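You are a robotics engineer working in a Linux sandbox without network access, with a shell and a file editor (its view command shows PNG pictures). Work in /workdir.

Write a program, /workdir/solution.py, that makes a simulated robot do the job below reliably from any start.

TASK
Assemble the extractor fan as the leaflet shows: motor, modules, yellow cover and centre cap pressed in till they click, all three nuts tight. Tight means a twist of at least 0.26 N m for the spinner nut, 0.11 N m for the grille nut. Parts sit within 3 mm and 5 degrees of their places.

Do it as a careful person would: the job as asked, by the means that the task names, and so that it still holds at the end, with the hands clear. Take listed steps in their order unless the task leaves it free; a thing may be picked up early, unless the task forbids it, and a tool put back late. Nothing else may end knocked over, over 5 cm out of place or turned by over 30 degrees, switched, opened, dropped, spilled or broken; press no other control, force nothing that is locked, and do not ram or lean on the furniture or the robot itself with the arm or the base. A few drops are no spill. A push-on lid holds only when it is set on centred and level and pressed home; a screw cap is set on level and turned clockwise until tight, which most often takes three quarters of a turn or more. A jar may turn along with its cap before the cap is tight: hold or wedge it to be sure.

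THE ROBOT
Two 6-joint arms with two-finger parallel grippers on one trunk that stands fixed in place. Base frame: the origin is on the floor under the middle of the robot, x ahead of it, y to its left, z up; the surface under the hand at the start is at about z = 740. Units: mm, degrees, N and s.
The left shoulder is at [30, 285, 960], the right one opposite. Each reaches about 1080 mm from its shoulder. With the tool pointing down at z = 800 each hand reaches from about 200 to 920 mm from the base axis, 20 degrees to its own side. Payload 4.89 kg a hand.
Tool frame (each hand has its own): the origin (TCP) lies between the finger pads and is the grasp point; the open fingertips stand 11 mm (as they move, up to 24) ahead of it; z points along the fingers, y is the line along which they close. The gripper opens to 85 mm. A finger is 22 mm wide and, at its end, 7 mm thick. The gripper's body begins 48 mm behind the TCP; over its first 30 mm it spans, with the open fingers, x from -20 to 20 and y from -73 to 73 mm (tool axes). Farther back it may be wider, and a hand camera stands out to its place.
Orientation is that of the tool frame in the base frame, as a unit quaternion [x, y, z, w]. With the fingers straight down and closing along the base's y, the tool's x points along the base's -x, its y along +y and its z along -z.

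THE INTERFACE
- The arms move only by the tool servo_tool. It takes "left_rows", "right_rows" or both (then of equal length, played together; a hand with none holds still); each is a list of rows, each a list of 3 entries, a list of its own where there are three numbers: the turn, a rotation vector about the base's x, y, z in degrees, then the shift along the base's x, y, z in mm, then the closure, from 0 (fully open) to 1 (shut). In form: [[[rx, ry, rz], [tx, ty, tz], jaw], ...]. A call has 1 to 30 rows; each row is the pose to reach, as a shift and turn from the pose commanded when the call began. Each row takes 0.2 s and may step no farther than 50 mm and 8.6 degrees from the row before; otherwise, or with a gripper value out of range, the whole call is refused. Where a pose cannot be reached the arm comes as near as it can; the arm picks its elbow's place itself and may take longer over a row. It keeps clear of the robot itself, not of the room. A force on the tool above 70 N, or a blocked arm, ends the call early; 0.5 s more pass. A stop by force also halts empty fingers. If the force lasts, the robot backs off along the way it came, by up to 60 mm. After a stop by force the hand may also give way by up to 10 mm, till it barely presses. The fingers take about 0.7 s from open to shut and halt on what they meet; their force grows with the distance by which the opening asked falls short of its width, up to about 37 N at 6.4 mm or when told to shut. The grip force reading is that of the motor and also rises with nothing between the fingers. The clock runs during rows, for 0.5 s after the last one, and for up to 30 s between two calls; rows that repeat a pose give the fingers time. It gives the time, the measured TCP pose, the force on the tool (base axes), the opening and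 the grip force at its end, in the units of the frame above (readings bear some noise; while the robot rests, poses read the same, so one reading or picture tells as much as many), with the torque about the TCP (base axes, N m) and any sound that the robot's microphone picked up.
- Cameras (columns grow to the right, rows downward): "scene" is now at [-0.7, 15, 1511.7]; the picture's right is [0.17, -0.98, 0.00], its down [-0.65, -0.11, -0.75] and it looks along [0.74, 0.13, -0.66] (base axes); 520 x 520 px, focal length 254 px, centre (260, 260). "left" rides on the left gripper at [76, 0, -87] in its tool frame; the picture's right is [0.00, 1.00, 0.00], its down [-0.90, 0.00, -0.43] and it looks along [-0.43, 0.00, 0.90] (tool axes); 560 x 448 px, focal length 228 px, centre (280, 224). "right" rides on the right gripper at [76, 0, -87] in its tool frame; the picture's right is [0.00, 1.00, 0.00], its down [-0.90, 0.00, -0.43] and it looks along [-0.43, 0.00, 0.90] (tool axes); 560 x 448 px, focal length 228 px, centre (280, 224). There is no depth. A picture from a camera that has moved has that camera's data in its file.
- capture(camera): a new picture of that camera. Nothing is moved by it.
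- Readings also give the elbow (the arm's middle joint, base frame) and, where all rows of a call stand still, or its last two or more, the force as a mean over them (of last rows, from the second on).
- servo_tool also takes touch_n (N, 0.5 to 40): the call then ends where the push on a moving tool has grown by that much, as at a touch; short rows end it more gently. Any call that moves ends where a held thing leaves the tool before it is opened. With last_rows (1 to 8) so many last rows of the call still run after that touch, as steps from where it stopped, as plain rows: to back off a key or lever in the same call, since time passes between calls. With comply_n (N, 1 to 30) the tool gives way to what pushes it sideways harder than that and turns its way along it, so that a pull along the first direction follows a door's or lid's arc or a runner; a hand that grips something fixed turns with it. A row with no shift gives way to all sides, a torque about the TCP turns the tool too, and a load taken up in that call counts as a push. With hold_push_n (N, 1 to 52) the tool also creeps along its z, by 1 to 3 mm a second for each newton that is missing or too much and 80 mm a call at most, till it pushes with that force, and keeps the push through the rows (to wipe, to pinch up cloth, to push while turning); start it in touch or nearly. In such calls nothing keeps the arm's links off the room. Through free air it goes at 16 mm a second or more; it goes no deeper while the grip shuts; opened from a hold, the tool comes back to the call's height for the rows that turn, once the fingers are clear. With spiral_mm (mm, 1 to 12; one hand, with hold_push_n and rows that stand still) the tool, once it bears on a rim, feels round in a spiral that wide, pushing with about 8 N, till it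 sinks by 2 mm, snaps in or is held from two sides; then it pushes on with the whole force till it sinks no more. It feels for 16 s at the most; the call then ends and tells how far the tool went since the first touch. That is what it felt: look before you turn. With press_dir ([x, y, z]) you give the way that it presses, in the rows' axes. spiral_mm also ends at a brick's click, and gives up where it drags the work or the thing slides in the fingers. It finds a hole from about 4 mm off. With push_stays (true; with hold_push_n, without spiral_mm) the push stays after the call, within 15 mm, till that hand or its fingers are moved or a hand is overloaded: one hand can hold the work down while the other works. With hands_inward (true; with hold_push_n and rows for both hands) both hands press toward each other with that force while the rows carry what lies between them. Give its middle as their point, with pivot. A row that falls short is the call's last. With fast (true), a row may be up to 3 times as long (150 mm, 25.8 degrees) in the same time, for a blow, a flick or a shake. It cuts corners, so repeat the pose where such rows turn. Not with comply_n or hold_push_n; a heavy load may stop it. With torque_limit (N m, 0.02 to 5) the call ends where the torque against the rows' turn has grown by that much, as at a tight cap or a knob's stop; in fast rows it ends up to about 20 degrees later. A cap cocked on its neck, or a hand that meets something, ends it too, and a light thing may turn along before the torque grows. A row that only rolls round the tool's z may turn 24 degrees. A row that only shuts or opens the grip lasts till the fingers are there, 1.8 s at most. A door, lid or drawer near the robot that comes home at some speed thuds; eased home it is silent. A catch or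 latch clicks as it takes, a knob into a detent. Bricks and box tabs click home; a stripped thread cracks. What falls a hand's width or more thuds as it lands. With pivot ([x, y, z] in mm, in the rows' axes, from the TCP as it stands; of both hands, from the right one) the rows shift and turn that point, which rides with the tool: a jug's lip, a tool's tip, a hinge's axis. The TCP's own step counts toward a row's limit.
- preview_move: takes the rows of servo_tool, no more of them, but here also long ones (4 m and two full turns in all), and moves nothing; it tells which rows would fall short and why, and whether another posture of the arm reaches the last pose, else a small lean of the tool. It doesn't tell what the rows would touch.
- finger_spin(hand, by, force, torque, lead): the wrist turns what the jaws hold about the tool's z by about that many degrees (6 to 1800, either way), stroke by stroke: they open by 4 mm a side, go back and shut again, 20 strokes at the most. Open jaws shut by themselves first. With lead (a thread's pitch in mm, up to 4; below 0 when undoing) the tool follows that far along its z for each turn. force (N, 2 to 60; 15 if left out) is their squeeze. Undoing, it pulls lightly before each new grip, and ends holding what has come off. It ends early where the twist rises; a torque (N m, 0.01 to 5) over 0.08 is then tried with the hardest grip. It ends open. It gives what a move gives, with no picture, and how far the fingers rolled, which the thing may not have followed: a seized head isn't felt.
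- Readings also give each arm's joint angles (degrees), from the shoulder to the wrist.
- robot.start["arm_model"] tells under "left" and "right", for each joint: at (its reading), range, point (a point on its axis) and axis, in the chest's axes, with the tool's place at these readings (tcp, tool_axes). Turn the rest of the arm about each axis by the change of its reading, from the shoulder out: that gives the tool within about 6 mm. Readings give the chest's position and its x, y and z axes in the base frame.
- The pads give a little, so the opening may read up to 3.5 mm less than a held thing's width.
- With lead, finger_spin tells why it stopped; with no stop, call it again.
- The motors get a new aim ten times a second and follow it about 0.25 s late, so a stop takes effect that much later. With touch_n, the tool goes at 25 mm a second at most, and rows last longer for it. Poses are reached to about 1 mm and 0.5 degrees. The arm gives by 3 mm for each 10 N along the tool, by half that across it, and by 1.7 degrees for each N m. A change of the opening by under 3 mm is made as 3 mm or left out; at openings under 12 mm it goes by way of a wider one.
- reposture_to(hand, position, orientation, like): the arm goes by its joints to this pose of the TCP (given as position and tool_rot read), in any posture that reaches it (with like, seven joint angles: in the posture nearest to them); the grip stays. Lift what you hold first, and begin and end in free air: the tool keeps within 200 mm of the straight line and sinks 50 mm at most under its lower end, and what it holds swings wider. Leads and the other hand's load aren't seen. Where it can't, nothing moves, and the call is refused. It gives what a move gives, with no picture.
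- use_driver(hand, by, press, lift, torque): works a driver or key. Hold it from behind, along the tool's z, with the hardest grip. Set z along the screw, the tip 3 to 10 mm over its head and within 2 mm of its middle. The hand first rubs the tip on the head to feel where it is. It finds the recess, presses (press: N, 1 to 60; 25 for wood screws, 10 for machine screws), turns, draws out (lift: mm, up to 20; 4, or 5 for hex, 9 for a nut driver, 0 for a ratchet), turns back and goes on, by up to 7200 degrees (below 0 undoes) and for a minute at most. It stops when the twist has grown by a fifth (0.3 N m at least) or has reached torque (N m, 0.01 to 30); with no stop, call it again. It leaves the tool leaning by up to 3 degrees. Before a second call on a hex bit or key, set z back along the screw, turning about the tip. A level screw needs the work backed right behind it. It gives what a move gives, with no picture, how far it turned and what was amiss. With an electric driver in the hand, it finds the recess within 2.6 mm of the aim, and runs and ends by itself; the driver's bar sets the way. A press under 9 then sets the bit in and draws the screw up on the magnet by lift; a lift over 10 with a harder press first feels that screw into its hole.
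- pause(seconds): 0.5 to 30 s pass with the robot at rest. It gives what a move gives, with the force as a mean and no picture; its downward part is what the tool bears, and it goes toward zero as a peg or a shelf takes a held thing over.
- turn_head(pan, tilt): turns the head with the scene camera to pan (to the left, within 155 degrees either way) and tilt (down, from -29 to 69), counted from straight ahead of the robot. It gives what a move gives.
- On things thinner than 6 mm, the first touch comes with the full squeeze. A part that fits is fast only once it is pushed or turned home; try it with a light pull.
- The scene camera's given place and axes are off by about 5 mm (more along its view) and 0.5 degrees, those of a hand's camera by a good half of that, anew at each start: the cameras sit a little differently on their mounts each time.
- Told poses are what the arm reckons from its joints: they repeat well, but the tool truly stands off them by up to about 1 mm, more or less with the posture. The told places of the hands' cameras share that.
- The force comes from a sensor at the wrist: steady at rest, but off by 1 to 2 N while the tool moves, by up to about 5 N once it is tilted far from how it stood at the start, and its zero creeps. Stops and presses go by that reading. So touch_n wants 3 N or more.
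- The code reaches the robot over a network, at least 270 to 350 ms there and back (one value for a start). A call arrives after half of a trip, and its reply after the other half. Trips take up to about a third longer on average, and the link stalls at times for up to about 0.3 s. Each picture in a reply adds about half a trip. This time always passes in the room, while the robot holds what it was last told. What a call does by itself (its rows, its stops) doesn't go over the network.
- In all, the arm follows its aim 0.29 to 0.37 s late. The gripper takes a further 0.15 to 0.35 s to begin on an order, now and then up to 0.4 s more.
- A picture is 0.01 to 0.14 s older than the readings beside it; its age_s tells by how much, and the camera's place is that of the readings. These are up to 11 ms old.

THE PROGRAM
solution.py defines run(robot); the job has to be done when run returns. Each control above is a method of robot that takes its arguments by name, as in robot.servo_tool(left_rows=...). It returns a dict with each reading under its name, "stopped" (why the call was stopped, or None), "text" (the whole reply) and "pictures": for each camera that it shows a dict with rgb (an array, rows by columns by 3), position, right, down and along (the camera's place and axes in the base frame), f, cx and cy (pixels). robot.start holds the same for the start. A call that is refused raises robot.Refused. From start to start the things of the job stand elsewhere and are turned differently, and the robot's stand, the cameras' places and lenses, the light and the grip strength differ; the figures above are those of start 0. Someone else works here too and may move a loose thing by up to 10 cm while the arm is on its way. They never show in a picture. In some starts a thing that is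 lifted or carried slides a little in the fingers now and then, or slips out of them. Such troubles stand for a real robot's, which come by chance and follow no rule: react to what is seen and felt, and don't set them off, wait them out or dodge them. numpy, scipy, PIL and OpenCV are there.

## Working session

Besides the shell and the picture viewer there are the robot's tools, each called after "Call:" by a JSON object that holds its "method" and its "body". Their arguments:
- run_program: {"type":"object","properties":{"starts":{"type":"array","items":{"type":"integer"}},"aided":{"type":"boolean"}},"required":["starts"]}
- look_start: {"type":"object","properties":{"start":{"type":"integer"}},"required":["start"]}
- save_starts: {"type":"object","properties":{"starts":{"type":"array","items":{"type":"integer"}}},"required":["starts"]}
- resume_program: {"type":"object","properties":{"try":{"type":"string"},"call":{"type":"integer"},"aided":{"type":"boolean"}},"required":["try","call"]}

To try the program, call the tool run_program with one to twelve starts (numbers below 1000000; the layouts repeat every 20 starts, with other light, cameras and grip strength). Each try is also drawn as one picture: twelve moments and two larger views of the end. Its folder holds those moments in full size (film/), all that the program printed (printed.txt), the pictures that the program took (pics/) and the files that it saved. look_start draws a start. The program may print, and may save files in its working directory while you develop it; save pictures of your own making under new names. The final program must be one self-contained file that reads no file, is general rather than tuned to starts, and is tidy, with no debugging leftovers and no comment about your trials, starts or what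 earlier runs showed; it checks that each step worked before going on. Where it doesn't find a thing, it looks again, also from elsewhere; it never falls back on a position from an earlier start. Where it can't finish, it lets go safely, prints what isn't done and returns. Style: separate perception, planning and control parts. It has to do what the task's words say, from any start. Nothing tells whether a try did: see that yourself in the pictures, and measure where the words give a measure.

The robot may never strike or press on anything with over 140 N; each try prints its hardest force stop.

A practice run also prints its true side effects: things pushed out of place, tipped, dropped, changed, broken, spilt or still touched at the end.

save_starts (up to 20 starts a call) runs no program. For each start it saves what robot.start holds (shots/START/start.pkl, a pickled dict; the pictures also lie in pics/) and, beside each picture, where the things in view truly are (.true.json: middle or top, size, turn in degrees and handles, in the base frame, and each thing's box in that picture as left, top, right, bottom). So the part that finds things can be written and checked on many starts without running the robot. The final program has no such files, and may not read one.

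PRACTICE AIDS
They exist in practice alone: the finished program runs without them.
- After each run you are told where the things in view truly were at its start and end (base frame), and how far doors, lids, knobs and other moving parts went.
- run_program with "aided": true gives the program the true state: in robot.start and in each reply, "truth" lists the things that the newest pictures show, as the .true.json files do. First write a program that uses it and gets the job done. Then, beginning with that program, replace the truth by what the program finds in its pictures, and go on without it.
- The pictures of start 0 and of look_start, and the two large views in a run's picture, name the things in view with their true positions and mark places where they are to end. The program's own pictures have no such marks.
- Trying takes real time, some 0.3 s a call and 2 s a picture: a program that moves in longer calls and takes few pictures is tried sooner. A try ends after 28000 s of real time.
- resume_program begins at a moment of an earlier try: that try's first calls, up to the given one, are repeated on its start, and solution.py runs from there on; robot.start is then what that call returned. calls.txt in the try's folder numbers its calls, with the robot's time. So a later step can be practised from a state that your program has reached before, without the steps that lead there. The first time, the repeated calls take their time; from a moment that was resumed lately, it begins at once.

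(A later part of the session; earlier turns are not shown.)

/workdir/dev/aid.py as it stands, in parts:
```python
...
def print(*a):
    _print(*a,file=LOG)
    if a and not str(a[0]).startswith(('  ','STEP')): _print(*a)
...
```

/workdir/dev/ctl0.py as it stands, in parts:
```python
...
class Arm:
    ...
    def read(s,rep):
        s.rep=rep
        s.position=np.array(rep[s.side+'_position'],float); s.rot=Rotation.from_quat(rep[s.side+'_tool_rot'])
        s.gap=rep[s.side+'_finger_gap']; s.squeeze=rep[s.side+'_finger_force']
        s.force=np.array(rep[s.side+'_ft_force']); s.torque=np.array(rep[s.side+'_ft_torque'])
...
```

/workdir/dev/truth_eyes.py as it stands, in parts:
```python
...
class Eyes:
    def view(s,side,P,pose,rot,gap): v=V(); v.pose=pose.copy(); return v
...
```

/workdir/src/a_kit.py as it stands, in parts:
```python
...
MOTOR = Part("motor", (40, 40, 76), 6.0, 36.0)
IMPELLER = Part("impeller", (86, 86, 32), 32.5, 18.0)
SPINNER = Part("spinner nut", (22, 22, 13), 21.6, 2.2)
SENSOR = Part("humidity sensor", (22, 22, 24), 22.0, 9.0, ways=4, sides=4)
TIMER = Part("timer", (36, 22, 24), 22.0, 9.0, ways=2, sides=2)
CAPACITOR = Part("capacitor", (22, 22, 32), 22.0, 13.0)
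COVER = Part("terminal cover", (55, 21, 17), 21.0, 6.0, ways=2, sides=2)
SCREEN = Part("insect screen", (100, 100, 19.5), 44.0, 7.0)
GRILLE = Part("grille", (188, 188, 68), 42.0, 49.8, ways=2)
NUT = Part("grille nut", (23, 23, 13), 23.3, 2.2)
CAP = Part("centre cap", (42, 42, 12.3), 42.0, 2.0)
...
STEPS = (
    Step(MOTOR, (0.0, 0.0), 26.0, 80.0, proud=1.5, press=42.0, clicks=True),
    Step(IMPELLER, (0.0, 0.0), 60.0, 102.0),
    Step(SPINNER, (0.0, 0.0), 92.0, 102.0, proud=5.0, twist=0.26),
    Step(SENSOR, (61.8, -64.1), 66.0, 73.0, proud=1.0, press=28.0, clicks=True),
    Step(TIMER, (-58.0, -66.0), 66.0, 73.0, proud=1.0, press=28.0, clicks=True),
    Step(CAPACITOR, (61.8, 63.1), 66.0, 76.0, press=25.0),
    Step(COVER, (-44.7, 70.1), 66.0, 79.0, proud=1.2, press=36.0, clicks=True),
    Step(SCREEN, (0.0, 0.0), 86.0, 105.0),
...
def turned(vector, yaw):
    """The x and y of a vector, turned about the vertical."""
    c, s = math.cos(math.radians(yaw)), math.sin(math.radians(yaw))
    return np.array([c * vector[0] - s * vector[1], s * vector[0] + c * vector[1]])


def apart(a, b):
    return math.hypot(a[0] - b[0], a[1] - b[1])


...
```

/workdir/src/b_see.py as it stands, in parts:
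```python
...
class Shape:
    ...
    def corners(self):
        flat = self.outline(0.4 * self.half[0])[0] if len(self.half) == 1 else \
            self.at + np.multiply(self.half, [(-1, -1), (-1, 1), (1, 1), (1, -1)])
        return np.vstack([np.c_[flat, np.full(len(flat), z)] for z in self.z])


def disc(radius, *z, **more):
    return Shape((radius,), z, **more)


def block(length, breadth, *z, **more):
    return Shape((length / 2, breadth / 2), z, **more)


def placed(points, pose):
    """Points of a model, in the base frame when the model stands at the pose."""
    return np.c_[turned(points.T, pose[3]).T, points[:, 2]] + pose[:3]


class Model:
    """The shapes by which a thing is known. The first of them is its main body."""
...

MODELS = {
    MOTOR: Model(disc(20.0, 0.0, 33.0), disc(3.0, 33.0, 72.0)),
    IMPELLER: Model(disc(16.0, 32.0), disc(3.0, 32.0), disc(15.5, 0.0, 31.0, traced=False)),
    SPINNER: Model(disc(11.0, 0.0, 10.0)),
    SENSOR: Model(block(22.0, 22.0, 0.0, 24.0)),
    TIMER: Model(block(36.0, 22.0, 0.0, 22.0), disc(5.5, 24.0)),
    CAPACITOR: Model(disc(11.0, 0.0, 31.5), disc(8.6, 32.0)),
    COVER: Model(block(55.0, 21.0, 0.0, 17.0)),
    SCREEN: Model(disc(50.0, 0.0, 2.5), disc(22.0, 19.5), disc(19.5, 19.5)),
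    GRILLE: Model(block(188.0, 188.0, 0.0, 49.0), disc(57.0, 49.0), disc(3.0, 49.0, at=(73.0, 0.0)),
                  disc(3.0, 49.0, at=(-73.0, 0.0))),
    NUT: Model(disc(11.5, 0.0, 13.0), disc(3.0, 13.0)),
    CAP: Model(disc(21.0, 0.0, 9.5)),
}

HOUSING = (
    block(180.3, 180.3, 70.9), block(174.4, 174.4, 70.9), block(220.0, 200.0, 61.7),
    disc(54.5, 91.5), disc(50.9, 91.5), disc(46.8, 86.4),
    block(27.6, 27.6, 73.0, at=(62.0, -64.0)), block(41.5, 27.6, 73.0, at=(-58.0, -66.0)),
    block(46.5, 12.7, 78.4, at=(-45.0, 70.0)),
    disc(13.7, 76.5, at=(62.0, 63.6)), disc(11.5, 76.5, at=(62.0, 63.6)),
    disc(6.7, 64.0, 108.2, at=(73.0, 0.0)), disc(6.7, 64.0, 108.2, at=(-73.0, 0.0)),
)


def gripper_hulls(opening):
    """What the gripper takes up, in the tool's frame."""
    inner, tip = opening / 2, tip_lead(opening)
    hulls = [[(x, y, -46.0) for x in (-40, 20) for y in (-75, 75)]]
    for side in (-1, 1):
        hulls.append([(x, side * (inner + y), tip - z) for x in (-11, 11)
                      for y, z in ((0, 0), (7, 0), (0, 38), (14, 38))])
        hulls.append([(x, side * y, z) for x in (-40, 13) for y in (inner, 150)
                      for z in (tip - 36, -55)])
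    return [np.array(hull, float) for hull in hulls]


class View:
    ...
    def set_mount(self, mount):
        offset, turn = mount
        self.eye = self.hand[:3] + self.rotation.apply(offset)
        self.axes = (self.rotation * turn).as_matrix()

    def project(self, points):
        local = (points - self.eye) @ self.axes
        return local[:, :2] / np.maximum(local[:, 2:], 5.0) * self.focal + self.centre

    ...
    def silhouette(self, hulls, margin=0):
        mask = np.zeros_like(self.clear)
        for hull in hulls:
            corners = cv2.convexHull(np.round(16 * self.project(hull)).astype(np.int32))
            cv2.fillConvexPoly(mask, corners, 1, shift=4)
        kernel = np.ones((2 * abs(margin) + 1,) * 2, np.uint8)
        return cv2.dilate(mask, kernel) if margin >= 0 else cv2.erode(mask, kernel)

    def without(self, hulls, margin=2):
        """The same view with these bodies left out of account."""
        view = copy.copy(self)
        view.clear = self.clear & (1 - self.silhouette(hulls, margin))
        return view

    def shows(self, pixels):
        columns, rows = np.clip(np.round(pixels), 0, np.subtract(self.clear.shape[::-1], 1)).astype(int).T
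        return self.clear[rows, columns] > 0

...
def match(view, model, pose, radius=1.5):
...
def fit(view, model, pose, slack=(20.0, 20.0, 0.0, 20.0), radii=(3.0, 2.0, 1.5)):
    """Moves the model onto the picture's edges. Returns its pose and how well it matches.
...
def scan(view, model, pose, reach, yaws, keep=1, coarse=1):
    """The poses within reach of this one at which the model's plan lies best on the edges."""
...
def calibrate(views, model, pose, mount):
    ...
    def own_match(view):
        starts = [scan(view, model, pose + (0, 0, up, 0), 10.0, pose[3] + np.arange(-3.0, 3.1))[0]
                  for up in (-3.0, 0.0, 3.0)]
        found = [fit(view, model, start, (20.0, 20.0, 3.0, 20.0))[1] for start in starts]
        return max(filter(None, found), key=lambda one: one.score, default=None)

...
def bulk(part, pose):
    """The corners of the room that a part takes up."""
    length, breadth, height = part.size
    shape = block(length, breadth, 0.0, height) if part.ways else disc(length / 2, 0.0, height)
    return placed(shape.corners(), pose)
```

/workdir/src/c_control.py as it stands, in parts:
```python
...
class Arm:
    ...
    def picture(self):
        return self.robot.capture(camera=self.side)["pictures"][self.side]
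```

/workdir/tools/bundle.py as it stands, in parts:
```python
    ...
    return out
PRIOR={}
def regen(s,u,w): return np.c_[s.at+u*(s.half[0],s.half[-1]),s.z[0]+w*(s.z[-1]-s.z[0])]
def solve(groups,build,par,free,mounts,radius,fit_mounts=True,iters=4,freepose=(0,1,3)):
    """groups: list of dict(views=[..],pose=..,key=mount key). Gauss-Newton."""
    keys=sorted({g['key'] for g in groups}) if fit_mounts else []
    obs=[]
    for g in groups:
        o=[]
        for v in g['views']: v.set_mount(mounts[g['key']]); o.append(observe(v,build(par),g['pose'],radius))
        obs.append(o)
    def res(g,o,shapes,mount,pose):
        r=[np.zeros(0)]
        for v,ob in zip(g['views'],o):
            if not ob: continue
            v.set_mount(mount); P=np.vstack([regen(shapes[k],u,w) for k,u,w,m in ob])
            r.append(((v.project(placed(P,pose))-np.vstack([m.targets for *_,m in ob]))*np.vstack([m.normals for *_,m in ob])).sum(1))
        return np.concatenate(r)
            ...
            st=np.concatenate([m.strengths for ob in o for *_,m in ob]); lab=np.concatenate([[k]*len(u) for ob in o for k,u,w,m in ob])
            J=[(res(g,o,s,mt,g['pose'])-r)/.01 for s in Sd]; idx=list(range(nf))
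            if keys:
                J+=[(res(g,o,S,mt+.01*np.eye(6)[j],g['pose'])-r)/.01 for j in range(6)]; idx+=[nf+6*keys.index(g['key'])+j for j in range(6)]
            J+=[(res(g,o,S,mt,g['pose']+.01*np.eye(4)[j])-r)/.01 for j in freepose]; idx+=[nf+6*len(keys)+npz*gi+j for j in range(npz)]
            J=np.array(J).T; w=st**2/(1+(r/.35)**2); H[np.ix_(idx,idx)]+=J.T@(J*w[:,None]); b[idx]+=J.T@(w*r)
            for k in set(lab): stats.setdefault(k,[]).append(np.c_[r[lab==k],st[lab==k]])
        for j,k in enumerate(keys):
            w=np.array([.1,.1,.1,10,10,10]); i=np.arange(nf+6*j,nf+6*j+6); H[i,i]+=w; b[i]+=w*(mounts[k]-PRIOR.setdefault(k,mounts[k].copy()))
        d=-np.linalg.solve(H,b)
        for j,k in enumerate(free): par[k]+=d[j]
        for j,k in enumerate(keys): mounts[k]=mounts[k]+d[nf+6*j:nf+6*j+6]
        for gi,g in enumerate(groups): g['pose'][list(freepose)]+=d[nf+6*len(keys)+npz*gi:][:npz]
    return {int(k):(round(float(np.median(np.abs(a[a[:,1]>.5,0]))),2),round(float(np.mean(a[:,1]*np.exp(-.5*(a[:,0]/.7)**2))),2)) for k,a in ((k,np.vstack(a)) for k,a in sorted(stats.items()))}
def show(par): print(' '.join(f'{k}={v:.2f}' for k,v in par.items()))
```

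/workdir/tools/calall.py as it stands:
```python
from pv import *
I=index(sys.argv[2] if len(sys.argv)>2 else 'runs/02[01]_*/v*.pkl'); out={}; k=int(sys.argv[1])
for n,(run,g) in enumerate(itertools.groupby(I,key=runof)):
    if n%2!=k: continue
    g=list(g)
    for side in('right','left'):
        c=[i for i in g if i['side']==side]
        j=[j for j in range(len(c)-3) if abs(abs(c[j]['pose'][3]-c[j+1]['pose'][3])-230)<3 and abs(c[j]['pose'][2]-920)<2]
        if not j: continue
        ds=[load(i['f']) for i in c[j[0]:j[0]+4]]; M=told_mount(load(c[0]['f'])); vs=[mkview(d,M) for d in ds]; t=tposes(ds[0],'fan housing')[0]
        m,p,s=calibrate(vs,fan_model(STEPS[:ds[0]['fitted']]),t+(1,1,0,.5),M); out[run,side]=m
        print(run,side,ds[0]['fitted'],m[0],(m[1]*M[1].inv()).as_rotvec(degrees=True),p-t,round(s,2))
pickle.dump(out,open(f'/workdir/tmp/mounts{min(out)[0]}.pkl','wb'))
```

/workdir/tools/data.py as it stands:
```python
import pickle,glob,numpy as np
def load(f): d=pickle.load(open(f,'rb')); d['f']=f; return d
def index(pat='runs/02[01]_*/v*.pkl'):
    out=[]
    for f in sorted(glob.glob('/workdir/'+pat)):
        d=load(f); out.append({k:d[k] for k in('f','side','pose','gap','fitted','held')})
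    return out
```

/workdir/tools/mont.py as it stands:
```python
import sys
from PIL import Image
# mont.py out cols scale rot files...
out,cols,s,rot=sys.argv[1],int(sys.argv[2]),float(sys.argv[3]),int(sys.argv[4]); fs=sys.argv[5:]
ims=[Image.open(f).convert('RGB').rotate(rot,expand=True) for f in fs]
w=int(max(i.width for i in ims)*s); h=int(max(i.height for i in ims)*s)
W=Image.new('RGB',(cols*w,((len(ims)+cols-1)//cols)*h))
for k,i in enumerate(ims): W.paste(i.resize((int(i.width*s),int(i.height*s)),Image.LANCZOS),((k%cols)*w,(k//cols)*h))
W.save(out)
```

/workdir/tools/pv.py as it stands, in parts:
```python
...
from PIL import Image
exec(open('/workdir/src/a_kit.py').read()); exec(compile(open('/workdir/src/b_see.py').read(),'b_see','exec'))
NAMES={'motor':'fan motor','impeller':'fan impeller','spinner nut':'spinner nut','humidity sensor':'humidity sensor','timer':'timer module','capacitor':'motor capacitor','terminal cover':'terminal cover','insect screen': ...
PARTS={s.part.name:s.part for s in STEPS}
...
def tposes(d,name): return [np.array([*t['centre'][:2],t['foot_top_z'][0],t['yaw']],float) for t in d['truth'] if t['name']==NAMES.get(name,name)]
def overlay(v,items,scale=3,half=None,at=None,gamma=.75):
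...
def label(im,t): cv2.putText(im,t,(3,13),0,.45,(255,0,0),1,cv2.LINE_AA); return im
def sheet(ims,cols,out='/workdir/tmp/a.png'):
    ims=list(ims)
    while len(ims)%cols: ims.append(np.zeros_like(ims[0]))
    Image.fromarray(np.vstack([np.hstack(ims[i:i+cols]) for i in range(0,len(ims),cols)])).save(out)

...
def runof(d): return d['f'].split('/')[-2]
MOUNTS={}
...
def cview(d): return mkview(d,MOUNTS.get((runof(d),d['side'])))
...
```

```bash
cd /workdir && sed -i 's/for up in (-3.0, 0.0, 3.0)\]/for up in np.arange(-7.5, 7.6, 2.5)]/' src/b_see.py && python3 - <<'E'
s=open('tools/bundle.py').read()
s=s.replace("v.set_mount(mounts[g['key']])","v.set_mount(pair(mounts[g['key']]))").replace("v.set_mount(mount);","v.set_mount(pair(mount));").replace("PRIOR={}","PRIOR={}\ndef pair(m): return m[:3],Rotation.from_rotvec(m[3:],degrees=True)\ndef vec(m): return np.r_[m[0],m[1].as_rotvec(degrees=True)]")
s=s.replace("[.1,.1,.1,10,10,10]","[.1,.1,.1,100,100,1000]")
open('tools/bundle.py','w').write(s)
E
./py tools/calall.py 0 > tmp/o1 & ./py tools/calall.py 1 > tmp/o2; wait; cat tmp/o1 tmp/o2 | sort | cut -c5- | awk '$NF<0.62 || /start29/'
cat > tmp/t2.py <<'E'
from bundle import *
I=index(); groups=[]; mounts={}
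for run,g in itertools.groupby(I,key=runof):
    g=list(g); c=[i for i in g[:7] if i['side']=='right' and not i['held']][1:5]
    ds=[load(i['f']) for i in c]; vs=[cview(d) for d in ds]; mounts[run]=vec(MOUNTS[run,'right']); H=Model(*HOUSING)
    groups.append(dict(views=vs,pose=fit(vs[2],H,tposes(ds[0],'fan housing')[0])[0],key=run))
    for i in [i for i in g if i['held'] in('motor','spinner nut','humidity sensor') and i['side']=='right' and 858<i['pose'][2]<920]:
        d=load(i['f']); v=cview(d); p=PARTS[d['held']]; t=min(tposes(d,p.name),key=lambda t:apart(t,v.hand))
        v=v.without([bulk(p,t)],4); groups.append(dict(views=[v],pose=fit(v,H,tposes(d,'fan housing')[0])[0],key=run))
par=dict(fl=220,fb=200,fz=61.7,po=180.3,pi=174.4,pz=70.9,do=54.5,di=50.9,dz=91.5,lr=46.8,lz=86.4,sw=27.6,sx=62,sy=-64,sz=73,tl=41.5,tb=27.6,tx=-58,ty=-66,bl=46.5,bb=12.7,bx=-45,by=70,bz=78.4,ko=13.7,ki=11.5,kz=76.5,kx=62,ky=63.6,pr=6.7,ph=108.2,p0=64,px=73,cr=24,cz=38.4)
def build(p): return [block(p['fl'],p['fb'],p['fz']),block(p['po'],p['po'],p['pz']),block(p['pi'],p['pi'],p['pz']),disc(p['do'],p['dz']),disc(p['di'],p['dz']),disc(p['lr'],p['lz']),
  block(p['sw'],p['sw'],p['sz'],at=(p['sx'],p['sy'])),block(p['tl'],p['tb'],p['sz'],at=(p['tx'],p['ty'])),block(p['bl'],p['bb'],p['bz'],at=(p['bx'],p['by'])),
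  disc(p['ko'],p['kz'],at=(p['kx'],p['ky'])),disc(p['ki'],p['kz'],at=(p['kx'],p['ky'])),disc(p['pr'],p['p0'],p['ph'],at=(p['px'],0)),disc(p['pr'],p['p0'],p['ph'],at=(-p['px'],0))]
m0={k:v.copy() for k,v in mounts.items()}
for r in (2,1.5,1.5,1.5): e=solve(groups,build,par,[k for k in par if k not in('fl','fb','cr','cz')],mounts,r,iters=3); show(par)
print(e); print('mount change',np.mean([mounts[k]-m0[k] for k in mounts],0),'mean',np.mean(list(mounts.values()),0))
ims=[]
for g in [g for g in groups if g['views'][0].d['held']=='humidity sensor'][:4:3]:
    v=g['views'][0]; v.set_mount(pair(mounts[g['key']])); ims.append(overlay(v,[(Model(*build(par)),g['pose'])],3,150,g['pose']+(0,0,70,0)))
sheet(ims,2)
E
time ./py tmp/t2.py | tail -4
```

```text
start22 left 7 [ 77.69  -2.03 -91.22] [0.15 0.29 0.  ] [0.15 0.11 0.   0.04] 0.59
start27 left 7 [ 72.35  -0.98 -84.79] [ 0.35  0.06 -0.  ] [0.13 0.64 0.   0.01] 0.58
start29 left 1 [ 76.67  -0.24 -90.07] [ 0.11 -0.09  0.  ] [-0.24 -0.02  0.   -0.35] 0.68
start29 right 0 [ 73.79   0.02 -80.19] [0.09 0.12 0.  ] [ 0.02 -0.09  0.   -0.54] 0.69
fl=220.00 fb=200.00 fz=62.30 po=180.44 pi=174.40 pz=71.49 do=54.65 di=50.98 dz=91.65 lr=46.79 lz=86.55 sw=27.53 sx=62.03 sy=-64.07 sz=73.60 tl=41.45 tb=27.55 tx=-57.96 ty=-65.97 bl=46.38 bb=12.57 bx=-44.99 by=70.25 bz=78.67 ko=14.11 ki=11.33 kz=77.29 kx=62.04 ky=63.93 pr=6.71 ph=108.90 p0=64.04 px=72.96 cr=24.00 cz=38.40
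fl=220.00 fb=200.00 fz=62.31 po=180.45 pi=174.41 pz=71.49 do=54.66 di=50.99 dz=91.64 lr=46.79 lz=86.55 sw=27.53 sx=62.03 sy=-64.07 sz=73.61 tl=41.46 tb=27.55 tx=-57.96 ty=-65.97 bl=46.38 bb=12.57 bx=-44.99 by=70.25 bz=78.67 ko=14.30 ki=11.32 kz=77.31 kx=62.08 ky=64.00 pr=6.71 ph=108.91 p0=64.04 px=72.95 cr=24.00 cz=38.40
{0: (0.19, 0.71), 1: (0.13, 0.82), 2: (0.16, 0.9), 3: (0.37, 0.66), 4: (0.21, 0.75), 5: (0.27, 0.77), 6: (0.33, 0.72), 7: (0.37, 0.69), 8: (0.28, 0.72), 9: (0.54, 0.55), 10: (0.19, 0.81), 11: (0.46, 0.54), 12: (0.43, 0.55)}
mount change [ 0.24  0.1  -0.51 -0.02 -0.06 -0.  ] mean [ 75.82   0.18 -86.84 -19.94 -20.08  88.37]
real	1m13.636s
user	1m10.853s
sys	0m2.213s
```

View /workdir/tmp/a.png

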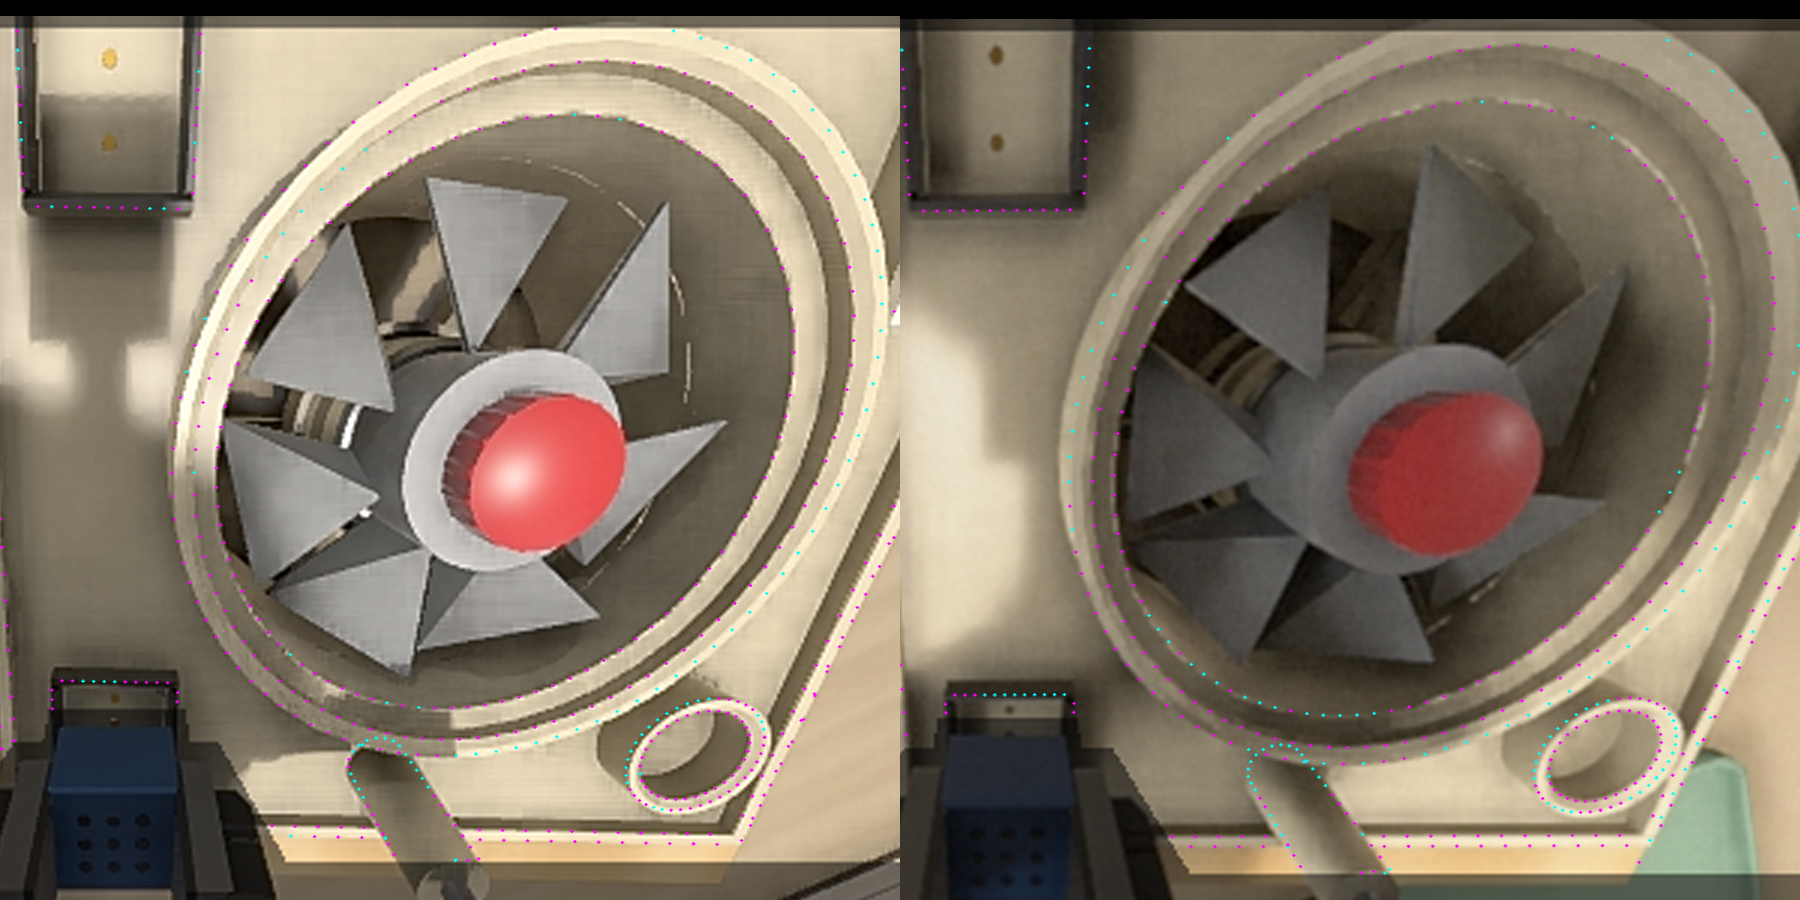

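```bash
cd /workdir && python3 - <<'E'
s=open('src/b_see.py').read()
a=s.index('HOUSING = ('); b=s.index('def gripper_hulls')
s=s[:a]+'''HOUSING = (
    block(180.4, 180.4, 71.2), block(174.4, 174.4, 71.2), block(220.0, 200.0, 62.0),
    disc(54.6, 91.3), disc(51.0, 91.3), disc(46.8, 86.2),
    block(27.3, 27.3, 64.0, 73.3, at=(62.0, -64.0)),
    block(41.3, 27.3, 64.0, 73.3, at=(-58.0, -66.0)),
    block(46.3, 12.5, 64.0, 78.4, at=(-45.0, 70.0)),
    disc(14.2, 64.0, 77.0, at=(62.0, 64.0)), disc(11.3, 77.0, at=(62.0, 64.0)),
    disc(6.7, 64.0, 108.6, at=(73.0, 0.0)), disc(6.7, 64.0, 108.6, at=(-73.0, 0.0)),
)


'''+s[b:]
open('src/b_see.py','w').write(s)
s=open('src/a_kit.py').read().replace("(61.8, -64.1)","(62.0, -64.0)").replace("(61.8, 63.1)","(62.0, 64.0)").replace("(-44.7, 70.1)","(-45.0, 70.0)"); open('src/a_kit.py','w').write(s)
E
./py tools/calall.py 0 > tmp/o1 & ./py tools/calall.py 1 > tmp/o2; wait; cat tmp/o1 tmp/o2 | awk '{print $NF}' | sort -n | tr '\n' ' '
cat > tmp/t5.py <<'E'
from bundle import *
I=index(); D=[load(i['f']) for i in I if not i['held']]
SPEC={
'motor':(dict(r=20,h=33,rt=18.8,ht=34,sr=3,sh=72),lambda p:[disc(p['r'],0,p['h']),disc(p['sr'],34,p['sh'])]),
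'impeller':(dict(r=16,h=32,b=3),lambda p:[disc(p['r'],p['h']),disc(p['b'],p['h'])]),
'spinner nut':(dict(r=11,h=10,z=0),lambda p:[disc(p['r'],p['z'],p['h'])]),
'humidity sensor':(dict(w=22,h=24,z=0),lambda p:[block(p['w'],p['w'],p['z'],p['h'])]),
'timer':(dict(l=36,w=22,h=22,z=0,r=5.5,dz=24,dx=0),lambda p:[block(p['l'],p['w'],p['z'],p['h']),disc(p['r'],p['dz'],at=(p['dx'],0))]),
'capacitor':(dict(r=11,h=31.5,z=0,d=8.6,dz=32),lambda p:[disc(p['r'],p['z'],p['h']),disc(p['d'],p['dz'])]),
'terminal cover':(dict(l=55,w=21,h=17,z=0),lambda p:[block(p['l'],p['w'],p['z'],p['h'])]),
'insect screen':(dict(r=50,h=2.5,co=22,ci=19.5,ch=19.5),lambda p:[disc(p['r'],0,p['h']),disc(p['co'],p['ch']),disc(p['ci'],p['ch'])]),
'grille':(dict(w=188,h=49,z=0,v=57,hr=3,hx=73,sr=17.5,sh=68),lambda p:[block(p['w'],p['w'],p['z'],p['h']),disc(p['v'],p['h']),disc(p['hr'],p['h'],at=(p['hx'],0)),disc(p['hr'],p['h'],at=(-p['hx'],0)),disc(p['sr'],p['sh'])]),
'grille nut':(dict(r=11.5,h=13,z=0,b=3),lambda p:[disc(p['r'],p['z'],p['h']),disc(p['b'],p['h'])]),
'centre cap':(dict(r=21,h=9.5,z=0),lambda p:[disc(p['r'],p['z'],p['h'])])}
ims=[]; mounts={k:vec(m) for k,m in MOUNTS.items()}
for name in list(SPEC)[int(sys.argv[1])::2]:
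    par,build=SPEC[name]; G={}
    for d in D:
        if (runof(d),d['side']) not in mounts: continue
        for t in tposes(d,name):
            if t[2]!=744: continue
            if np.linalg.norm(np.array(d['pic']['position'])-t[:3])>(330 if name!='grille' else 420): continue
            v=cview(d); m=match(v,MODELS[PARTS[name]],t)
            if m and m.shown>.6 and m.score>.2: G.setdefault((runof(d),d['side'],*t[:2]),dict(views=[],pose=t,key=(runof(d),d['side'])))['views'].append(v)
    groups=[g for g in G.values() if len(g['views'])>=2]; fp=(0,1,3) if PARTS[name].ways else (0,1)
    if not groups: groups=list(G.values())
    solve(groups,build,par,[],mounts,3,False,2,fp)
    for r in (2,1.5,1.5): e=solve(groups,build,par,[k for k in par if k not in('rt','ht')],mounts,r,False,2,fp)
    print(name,len(groups),sum(len(g['views']) for g in groups),e); show(par)
    print('   vs truth',np.mean([g['pose']-min(tposes(g['views'][0].d,name),key=lambda t:apart(t,g['pose'])) for g in groups],0),np.std([g['pose']-min(tposes(g['views'][0].d,name),key=lambda t:apart(t,g['pose'])) for g in groups],0))
    for g in groups[2:6:3]:
        v=min(g['views'],key=lambda v:np.linalg.norm(v.eye-g['pose'][:3])); v.set_mount(pair(mounts[g['key']])); sc={'grille':1,'insect screen':2}.get(name,4)
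        ims.append(overlay(v,[(Model(*build(par)),g['pose'])],sc,150/sc,g['pose']+(0,0,PARTS[name].size[2]*.6,0)))
sheet(ims,6,f'tmp/p{sys.argv[1]}.png')
E
./py tmp/t5.py 0 > tmp/o1 & ./py tmp/t5.py 1 > tmp/o2; wait; echo; cat tmp/o1 tmp/o2; python3 tools/mont.py tmp/a.png 1 1 0 tmp/p0.png tmp/p1.png
```

```text
0.57 0.58 0.63 0.63 0.64 0.66 0.66 0.66 0.67 0.67 0.67 0.68 0.69 0.69 0.69 0.69 0.69 0.7 0.7 0.7 0.71 0.71 0.71 0.72 0.73 0.74 0.74 0.75 0.75 0.76 
motor 15 15 {0: (0.14, 0.7), 1: (0.43, 0.52)}
r=20.12 h=31.05 rt=18.80 ht=34.00 sr=2.94 sh=69.87
   vs truth [0.48 0.09 0.   0.  ] [0.55 0.56 0.   0.  ]
spinner nut 15 43 {0: (0.31, 0.77)}
r=11.06 h=10.85 z=0.90
   vs truth [-0.06  0.06  0.    0.  ] [0.38 0.51 0.   0.  ]
timer 17 62 {0: (0.46, 0.62), 1: (0.35, 0.71)}
l=35.51 w=21.64 h=23.62 z=0.20 r=5.83 dz=25.57 dx=0.03
   vs truth [0.01 0.08 0.   0.07] [0.47 0.41 0.   0.5 ]
terminal cover 19 61 {0: (0.26, 0.8)}
l=54.78 w=20.86 h=17.23 z=0.59
   vs truth [-0.08  0.16  0.   -0.1 ] [0.5  0.36 0.   0.4 ]
grille 15 15 {0: (0.18, 0.88), 1: (0.23, 0.86), 2: (0.15, 0.93), 3: (0.19, 0.91), 4: (0.4, 0.51)}
w=189.86 h=47.11 z=0.00 v=57.98 hr=3.05 hx=73.88 sr=17.42 sh=66.06
   vs truth [ 0.77 -0.07  0.   -0.02] [0.41 0.55 0.   0.27]
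centre cap 19 99 {0: (0.32, 0.75)}
r=20.83 h=10.43 z=0.42
   vs truth [-0.15  0.07  0.    0.  ] [0.5  0.38 0.   0.  ]
impeller 12 24 {0: (0.23, 0.78), 1: (0.24, 0.87)}
r=17.04 h=32.59 b=3.09
   vs truth [ 0.01 -1.27  0.    0.  ] [0.55 0.5  0.   0.  ]
humidity sensor 16 49 {0: (0.42, 0.62)}
w=21.84 h=24.08 z=1.47
   vs truth [0.06 0.06 0.   0.23] [0.43 0.45 0.   0.7 ]
capacitor 15 57 {0: (0.37, 0.67), 1: (0.3, 0.67)}
r=10.89 h=31.38 z=1.87 d=8.55 dz=32.65
   vs truth [-0.03  0.1   0.    0.  ] [0.45 0.34 0.   0.  ]
insect screen 15 15 {0: (0.23, 0.61), 1: (0.28, 0.67), 2: (0.16, 0.91)}
r=50.72 h=0.75 co=22.89 ci=19.38 ch=19.34
   vs truth [0.01 0.12 0.   0.  ] [0.5  0.39 0.   0.  ]
grille nut 31 136 {0: (0.34, 0.68), 1: (0.34, 0.78)}
r=12.08 h=13.58 z=3.75 b=2.83
   vs truth [-0.11  0.18  0.    0.  ] [0.45 0.3  0.   0.  ]
```

View /workdir/tmp/a.png

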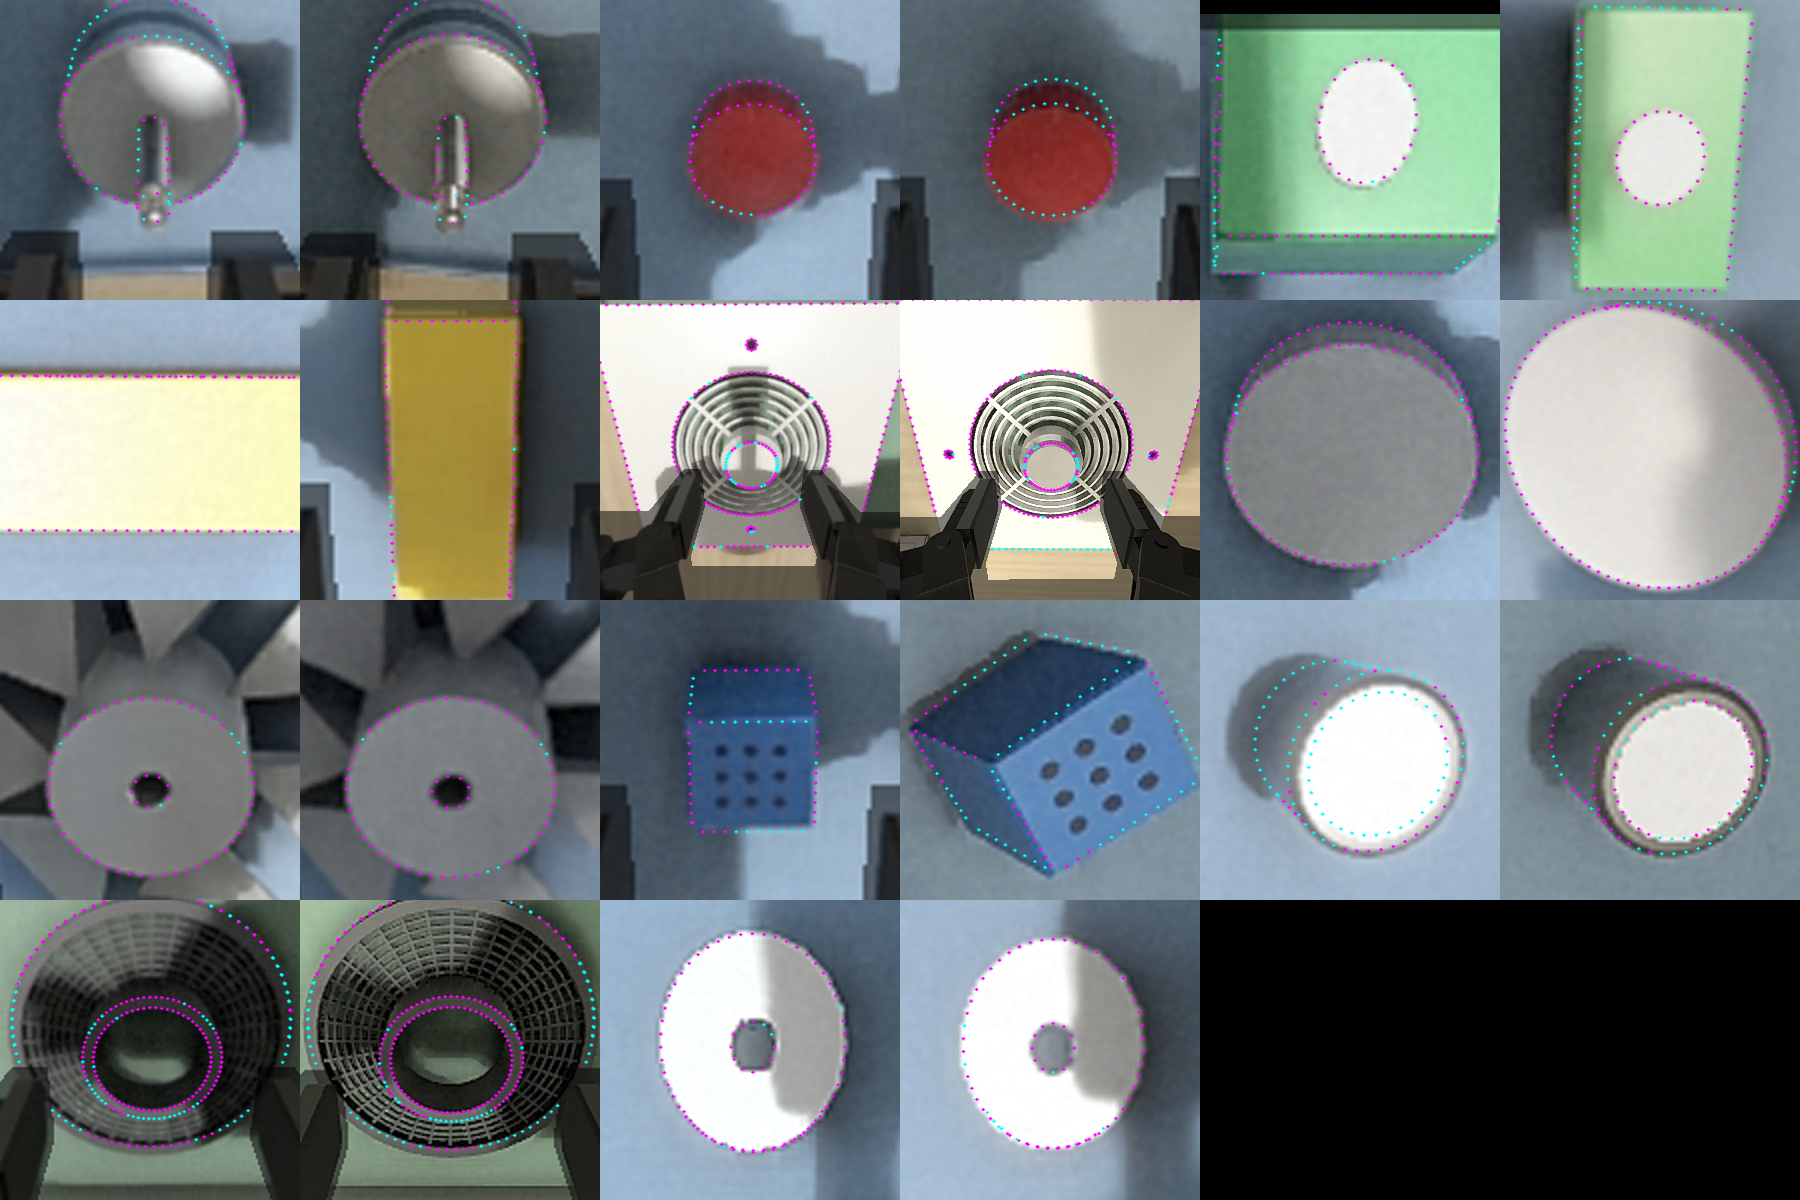

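```bash
cd /workdir && python3 - <<'E'
s=open('src/b_see.py').read()
a=s.index('MODELS = {'); b=s.index('HOUSING = (')
s=s[:a]+'''MODELS = {
    MOTOR: Model(disc(20.0, 0.0, 31.9), disc(3.0, 34.0, 71.0)),
    IMPELLER: Model(disc(17.0, 32.4), disc(3.1, 32.4), disc(16.5, 0.0, 31.0, traced=False)),
    SPINNER: Model(disc(11.0, 0.5, 10.6)),
    SENSOR: Model(block(21.8, 21.8, 0.5, 24.0)),
    TIMER: Model(block(35.6, 21.7, 0.0, 23.6), disc(5.8, 25.4)),
    CAPACITOR: Model(disc(10.9, 1.0, 31.3), disc(8.6, 32.4)),
    COVER: Model(block(54.8, 20.9, 0.3, 17.1)),
    SCREEN: Model(disc(49.8, 0.0, 2.5), disc(22.7, 19.6), disc(19.3, 19.6)),
    GRILLE: Model(block(187.7, 187.7, 0.0, 49.0), disc(57.3, 49.0), disc(17.2, 68.0),
                  disc(3.0, 49.0, at=(73.0, 0.0)), disc(3.0, 49.0, at=(-73.0, 0.0))),
    NUT: Model(disc(12.0, 3.7, 13.4), disc(2.9, 13.4)),
    CAP: Model(disc(20.8, 0.3, 10.3)),
}

'''+s[b:]
s+='''

def tint(view, mask):
    """The colour under the mask: red against green, blue against green, and brightness."""
    pixels = view.rgb[(mask & view.clear) > 0]
    if len(pixels) < 8:
        return None
    red, green, blue = np.log(pixels + 12.0).T
    return np.median(red - green), np.median(blue - green), np.median(green)
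'''
open('src/b_see.py','w').write(s)
E
cat > tmp/t6.py <<'E'
from pv import *
I=index(); rows=[]
C=[i for i in I if not i['held'] and (i['pose'][2]>960 or i['pose'][2]<880)]
for i in C[int(sys.argv[1])::2]:
    d=load(i['f'])
    if (runof(d),d['side']) not in MOUNTS or not tposes(d,'fan housing'): continue
    v=cview(d); h=tposes(d,'fan housing')[0]; v=v.without([placed(block(224,204,0,75).corners(),h),placed(block(190,190,60,124).corners(),h)])
    survey=d['pose'][2]>960
    if survey and abs(d['pose'][3])>1: continue
    for part in PARTS.values():
        M=MODELS[part]; T=[t for t in tposes(d,part.name) if t[2]<750]
        if not survey and part is not STEPS[d['fitted']].part: continue
        t0=time.time(); coarse=2 if part in(GRILLE,SCREEN) else 1
        yaws=np.arange(0,360/part.ways,3. if part is GRILLE else 7.5) if part.ways else np.zeros(1)
        mid=np.array([*(v.hand[:2]+turned((-20,0),v.hand[3])),744,0])
        for k,p in enumerate(scan(v,M,mid,240 if survey else 110,yaws,keep=5,coarse=coarse)):
            q,m=fit(v,M,p)
            if m is None: continue
            hull=[placed(M.shapes[0].corners(),q)]; ins=tint(v,v.silhouette(hull,-1)); out=tint(v,v.silhouette([bulk(part,q)],9)-v.silhouette([bulk(part,q)],3))
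            if ins is None or out is None: continue
            e=min([apart(q,t) for t in T],default=999)
            other=min([(apart(q,t['centre']),t['name']) for t in d['truth'] if 'centre' in t])
            rows.append(dict(f=d['f'],part=part.name,survey=survey,k=k,e=e,score=m.score,shown=m.shown,ins=ins,out=out,pose=q,other=other,dt=time.time()-t0))
        for t in T:
            if np.abs(t-mid)[:2].max()<(230 if survey else 100) and v.shows(v.project(t[None,:3]))[0] and not any(r['f']==d['f'] and r['part']==part.name and apart(r['pose'],t)<5 for r in rows): print('missed',d['f'][14:],part.name,t,v.project(t[None,:3]))
pickle.dump(rows,open(f'tmp/rows{sys.argv[1]}.pkl','wb'))
E
time (./py tmp/t6.py 0 > tmp/o1 & ./py tmp/t6.py 1 > tmp/o2; wait); cat tmp/o1 tmp/o2 | cut -c1-130 | head -30
cat > tmp/t7.py <<'E'
from pv import *
R=sum([pickle.load(open(f'tmp/rows{k}.pkl','rb')) for k in(0,1)],[])
q=lambda a:np.percentile(a,[0,5,50,95,100],axis=0).T.round(2).tolist()
for n in PARTS:
    for sv in(True,False):
        T=[r for r in R if r['part']==n and r['survey']==sv and r['e']<4 and r['shown']>.5]; F=sorted([r for r in R if r['part']==n and r['survey']==sv and r['e']>8 and r['shown']>.5],key=lambda r:-r['score'])
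        if T: print(n,'S' if sv else 'C',len(T),'maxk',max(r['k'] for r in T),'score',q([r['score'] for r in T])[:3],'tint',[[a[0],a[2],a[4]] for a in q([r['ins'] for r in T])],'false',[(round(float(r['score']),2),r['other'][1][-8:] if r['other'][0]<25 else '') for r in F[:3]])
O=np.array([r['out'] for r in R if r['e']<4]); print(q(O))
E
./py tmp/t7.py
```

```text
missed 021_start21/v003.pkl impeller [ 827. -161.  744.  -88.] [[186.46 257.57]]
missed 021_start27/v013.pkl motor [ 736. -447.  744.  -92.] [[175.92 258.51]]
missed 021_start33/v013.pkl impeller [ 726. -138.  744.  -93.] [[369.78 251.94]]
missed 021_start22/v127.pkl terminal cover [ 668. -220.  744.  -98.] [[161.85 184.46]]
missed 021_start29/v085.pkl humidity sensor [ 611. -172.  744.  -85.] [[377.75 197.49]]
missed 021_start30/v013.pkl motor [ 742. -408.  744.  -87.] [[202.74 257.31]]
motor S 10 maxk 3 score [0.49, 0.5, 0.67] tint [[-0.04, -0.01, 0.03], [-0.04, -0.02, 0.03], [4.73, 4.97, 5.3]] false [(0.5, ''), (0.48, 'ntre cap'), (0.48, '')]
motor C 16 maxk 0 score [0.43, 0.55, 0.65] tint [[-0.04, -0.0, 0.05], [-0.08, -0.03, 0.03], [4.39, 4.56, 4.77]] false [(0.33, ''), (0.3, 'ntre cap'), (0.28, 'ntre cap')]
impeller S 19 maxk 0 score [0.74, 0.77, 0.91] tint [[-0.03, 0.01, 0.06], [-0.07, -0.03, 0.02], [4.74, 5.33, 5.57]] false [(0.84, ''), (0.75, ''), (0.74, '')]
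impeller C 17 maxk 0 score [0.58, 0.68, 0.84] tint [[-0.05, -0.01, 0.07], [-0.09, -0.01, 0.04], [4.43, 4.7, 5.38]] false [(0.49, ''), (0.47, ''), (0.45, '')]
spinner nut S 15 maxk 2 score [0.76, 0.83, 0.88] tint [[0.75, 0.91, 1.17], [-0.05, 0.01, 0.1], [3.89, 4.4, 4.63]] false [(0.79, 'ille nut'), (0.77, 'apacitor'), (0.71, 'apacitor')]
spinner nut C 16 maxk 1 score [0.65, 0.74, 0.83] tint [[0.96, 1.03, 1.25], [-0.06, 0.0, 0.06], [3.58, 3.78, 3.95]] false [(0.65, 'apacitor'), (0.65, 'apacitor'), (0.65, 'apacitor')]
humidity sensor S 25 maxk 3 score [0.6, 0.73, 0.81] tint [[-0.51, -0.39, -0.06], [0.03, 0.39, 0.52], [4.29, 4.9, 5.54]] false [(0.78, 'r module'), (0.77, 'r module'), (0.76, 'r module')]
humidity sensor C 17 maxk 0 score [0.6, 0.64, 0.72] tint [[-0.61, -0.47, -0.38], [0.42, 0.47, 0.57], [4.2, 4.42, 4.83]] false [(0.72, 'r module'), (0.69, 'r module'), (0.69, 'al cover')]
timer S 28 maxk 0 score [0.8, 0.81, 0.87] tint [[-0.65, -0.52, -0.26], [-0.52, -0.38, -0.15], [4.67, 5.32, 5.57]] false [(0.6, ''), (0.56, 'al cover'), (0.56, 'al cover')]
timer C 18 maxk 0 score [0.65, 0.65, 0.8] tint [[-0.71, -0.64, -0.53], [-0.55, -0.47, -0.4], [4.44, 4.65, 4.86]] false [(0.44, 'r module'), (0.44, ''), (0.41, 'r module')]
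capacitor S 17 maxk 4 score [0.49, 0.53, 0.75] tint [[-0.14, -0.0, 0.05], [-0.05, 0.0, 0.15], [3.76, 5.0, 5.58]] false [(0.64, ' leaflet'), (0.62, ' leaflet'), (0.53, '')]
capacitor C 16 maxk 0 score [0.53, 0.67, 0.84] tint [[-0.03, 0.01, 0.07], [-0.08, -0.02, 0.04], [3.86, 4.15, 4.35]] false [(0.48, 'ille nut'), (0.48, 'ille nut'), (0.48, 'ille nut')]
terminal cover S 27 maxk 3 score [0.71, 0.73, 0.88] tint [[-0.0, 0.03, 0.28], [-1.23, -0.6, -0.13], [4.85, 5.49, 5.59]] false [(0.77, ''), (0.72, ''), (0.72, '')]
terminal cover C 17 maxk 0 score [0.72, 0.74, 0.91] tint [[0.0, 0.2, 0.29], [-1.24, -1.1, -0.42], [4.77, 5.0, 5.58]] false [(0.88, 'al cover'), (0.6, 'al cover'), (0.59, 'al cover')]
insect screen C 15 maxk 0 score [0.52, 0.53, 0.6] tint [[-0.06, -0.02, 0.04], [-0.1, -0.05, 0.01], [3.4, 3.66, 3.97]] false [(0.41, 't screen'), (0.4, 't screen'), (0.4, 't screen')]
grille C 15 maxk 0 score [0.68, 0.72, 0.8] tint [[-0.02, 0.0, 0.06], [-0.1, -0.03, 0.01], [4.94, 5.21, 5.51]] false [(0.37, 't grille'), (0.37, 't grille'), (0.36, 't grille')]
grille nut S 43 maxk 1 score [0.64, 0.68, 0.79] tint [[-0.02, 0.0, 0.09], [-0.12, -0.0, 0.03], [4.64, 5.49, 5.59]] false [(0.71, ''), (0.69, ''), (0.67, 'apacitor')]
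grille nut C 46 maxk 1 score [0.63, 0.66, 0.78] tint [[-0.01, 0.03, 0.08], [-0.11, -0.05, 0.0], [4.61, 4.81, 5.07]] false [(0.29, ''), (0.28, 'ille nut'), (0.27, '')]
centre cap S 29 maxk 0 score [0.72, 0.79, 0.9] tint [[-0.04, 0.01, 0.07], [-0.07, -0.03, 0.05], [4.73, 5.36, 5.58]] false [(0.71, 'an motor'), (0.71, 'an motor'), (0.69, '')]
centre cap C 14 maxk 0 score [0.53, 0.7, 0.85] tint [[-0.05, -0.01, 0.07], [-0.09, -0.01, 0.04], [4.63, 4.86, 5.12]] false [(0.29, ''), (0.26, ''), (0.25, '')]
[[-0.26, -0.23, -0.17, 0.07, 0.15], [-0.26, -0.19, 0.13, 0.2, 0.23], [4.12, 4.27, 4.83, 5.27, 5.38]]
real	3m58.729s
user	6m1.089s
sys	0m8.509s
```

```bash
cd /workdir
cat > tmp/t8.py <<'E'
from pv import *
import json
ims=[]
for n in (8,12,17,11,3,7):
    S=pickle.load(open(f'shots/{n}/start.pkl','rb')); P=S['pictures']['scene']; R=np.array([P['right'],P['down'],P['along']]).T
    x,y=np.meshgrid(np.arange(1250,50,-2.5),np.arange(800,-800,-2.5),indexing='ij'); L=(np.c_[x.ravel(),y.ravel(),np.full(x.size,740)]-P['position'])@R
    uv=(L[:,:2]/L[:,2:]*P['f']+[P['cx']-.5,P['cy']-.5]).reshape(*x.shape,2).astype(np.float32); im=cv2.remap(P['rgb'],uv,None,cv2.INTER_CUBIC)
    for X in range(200,1201,100): cv2.putText(im,str(X),(2,int((1250-X)/2.5)+3),0,.35,(255,0,255),1); cv2.line(im,(30,int((1250-X)/2.5)),(640,int((1250-X)/2.5)),(255,0,255),1) if X in(300,400) else 0
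    ims.append(label(im,str(n)))
sheet(ims,3)
E
./py tmp/t8.py
```

```text
(no output)
```

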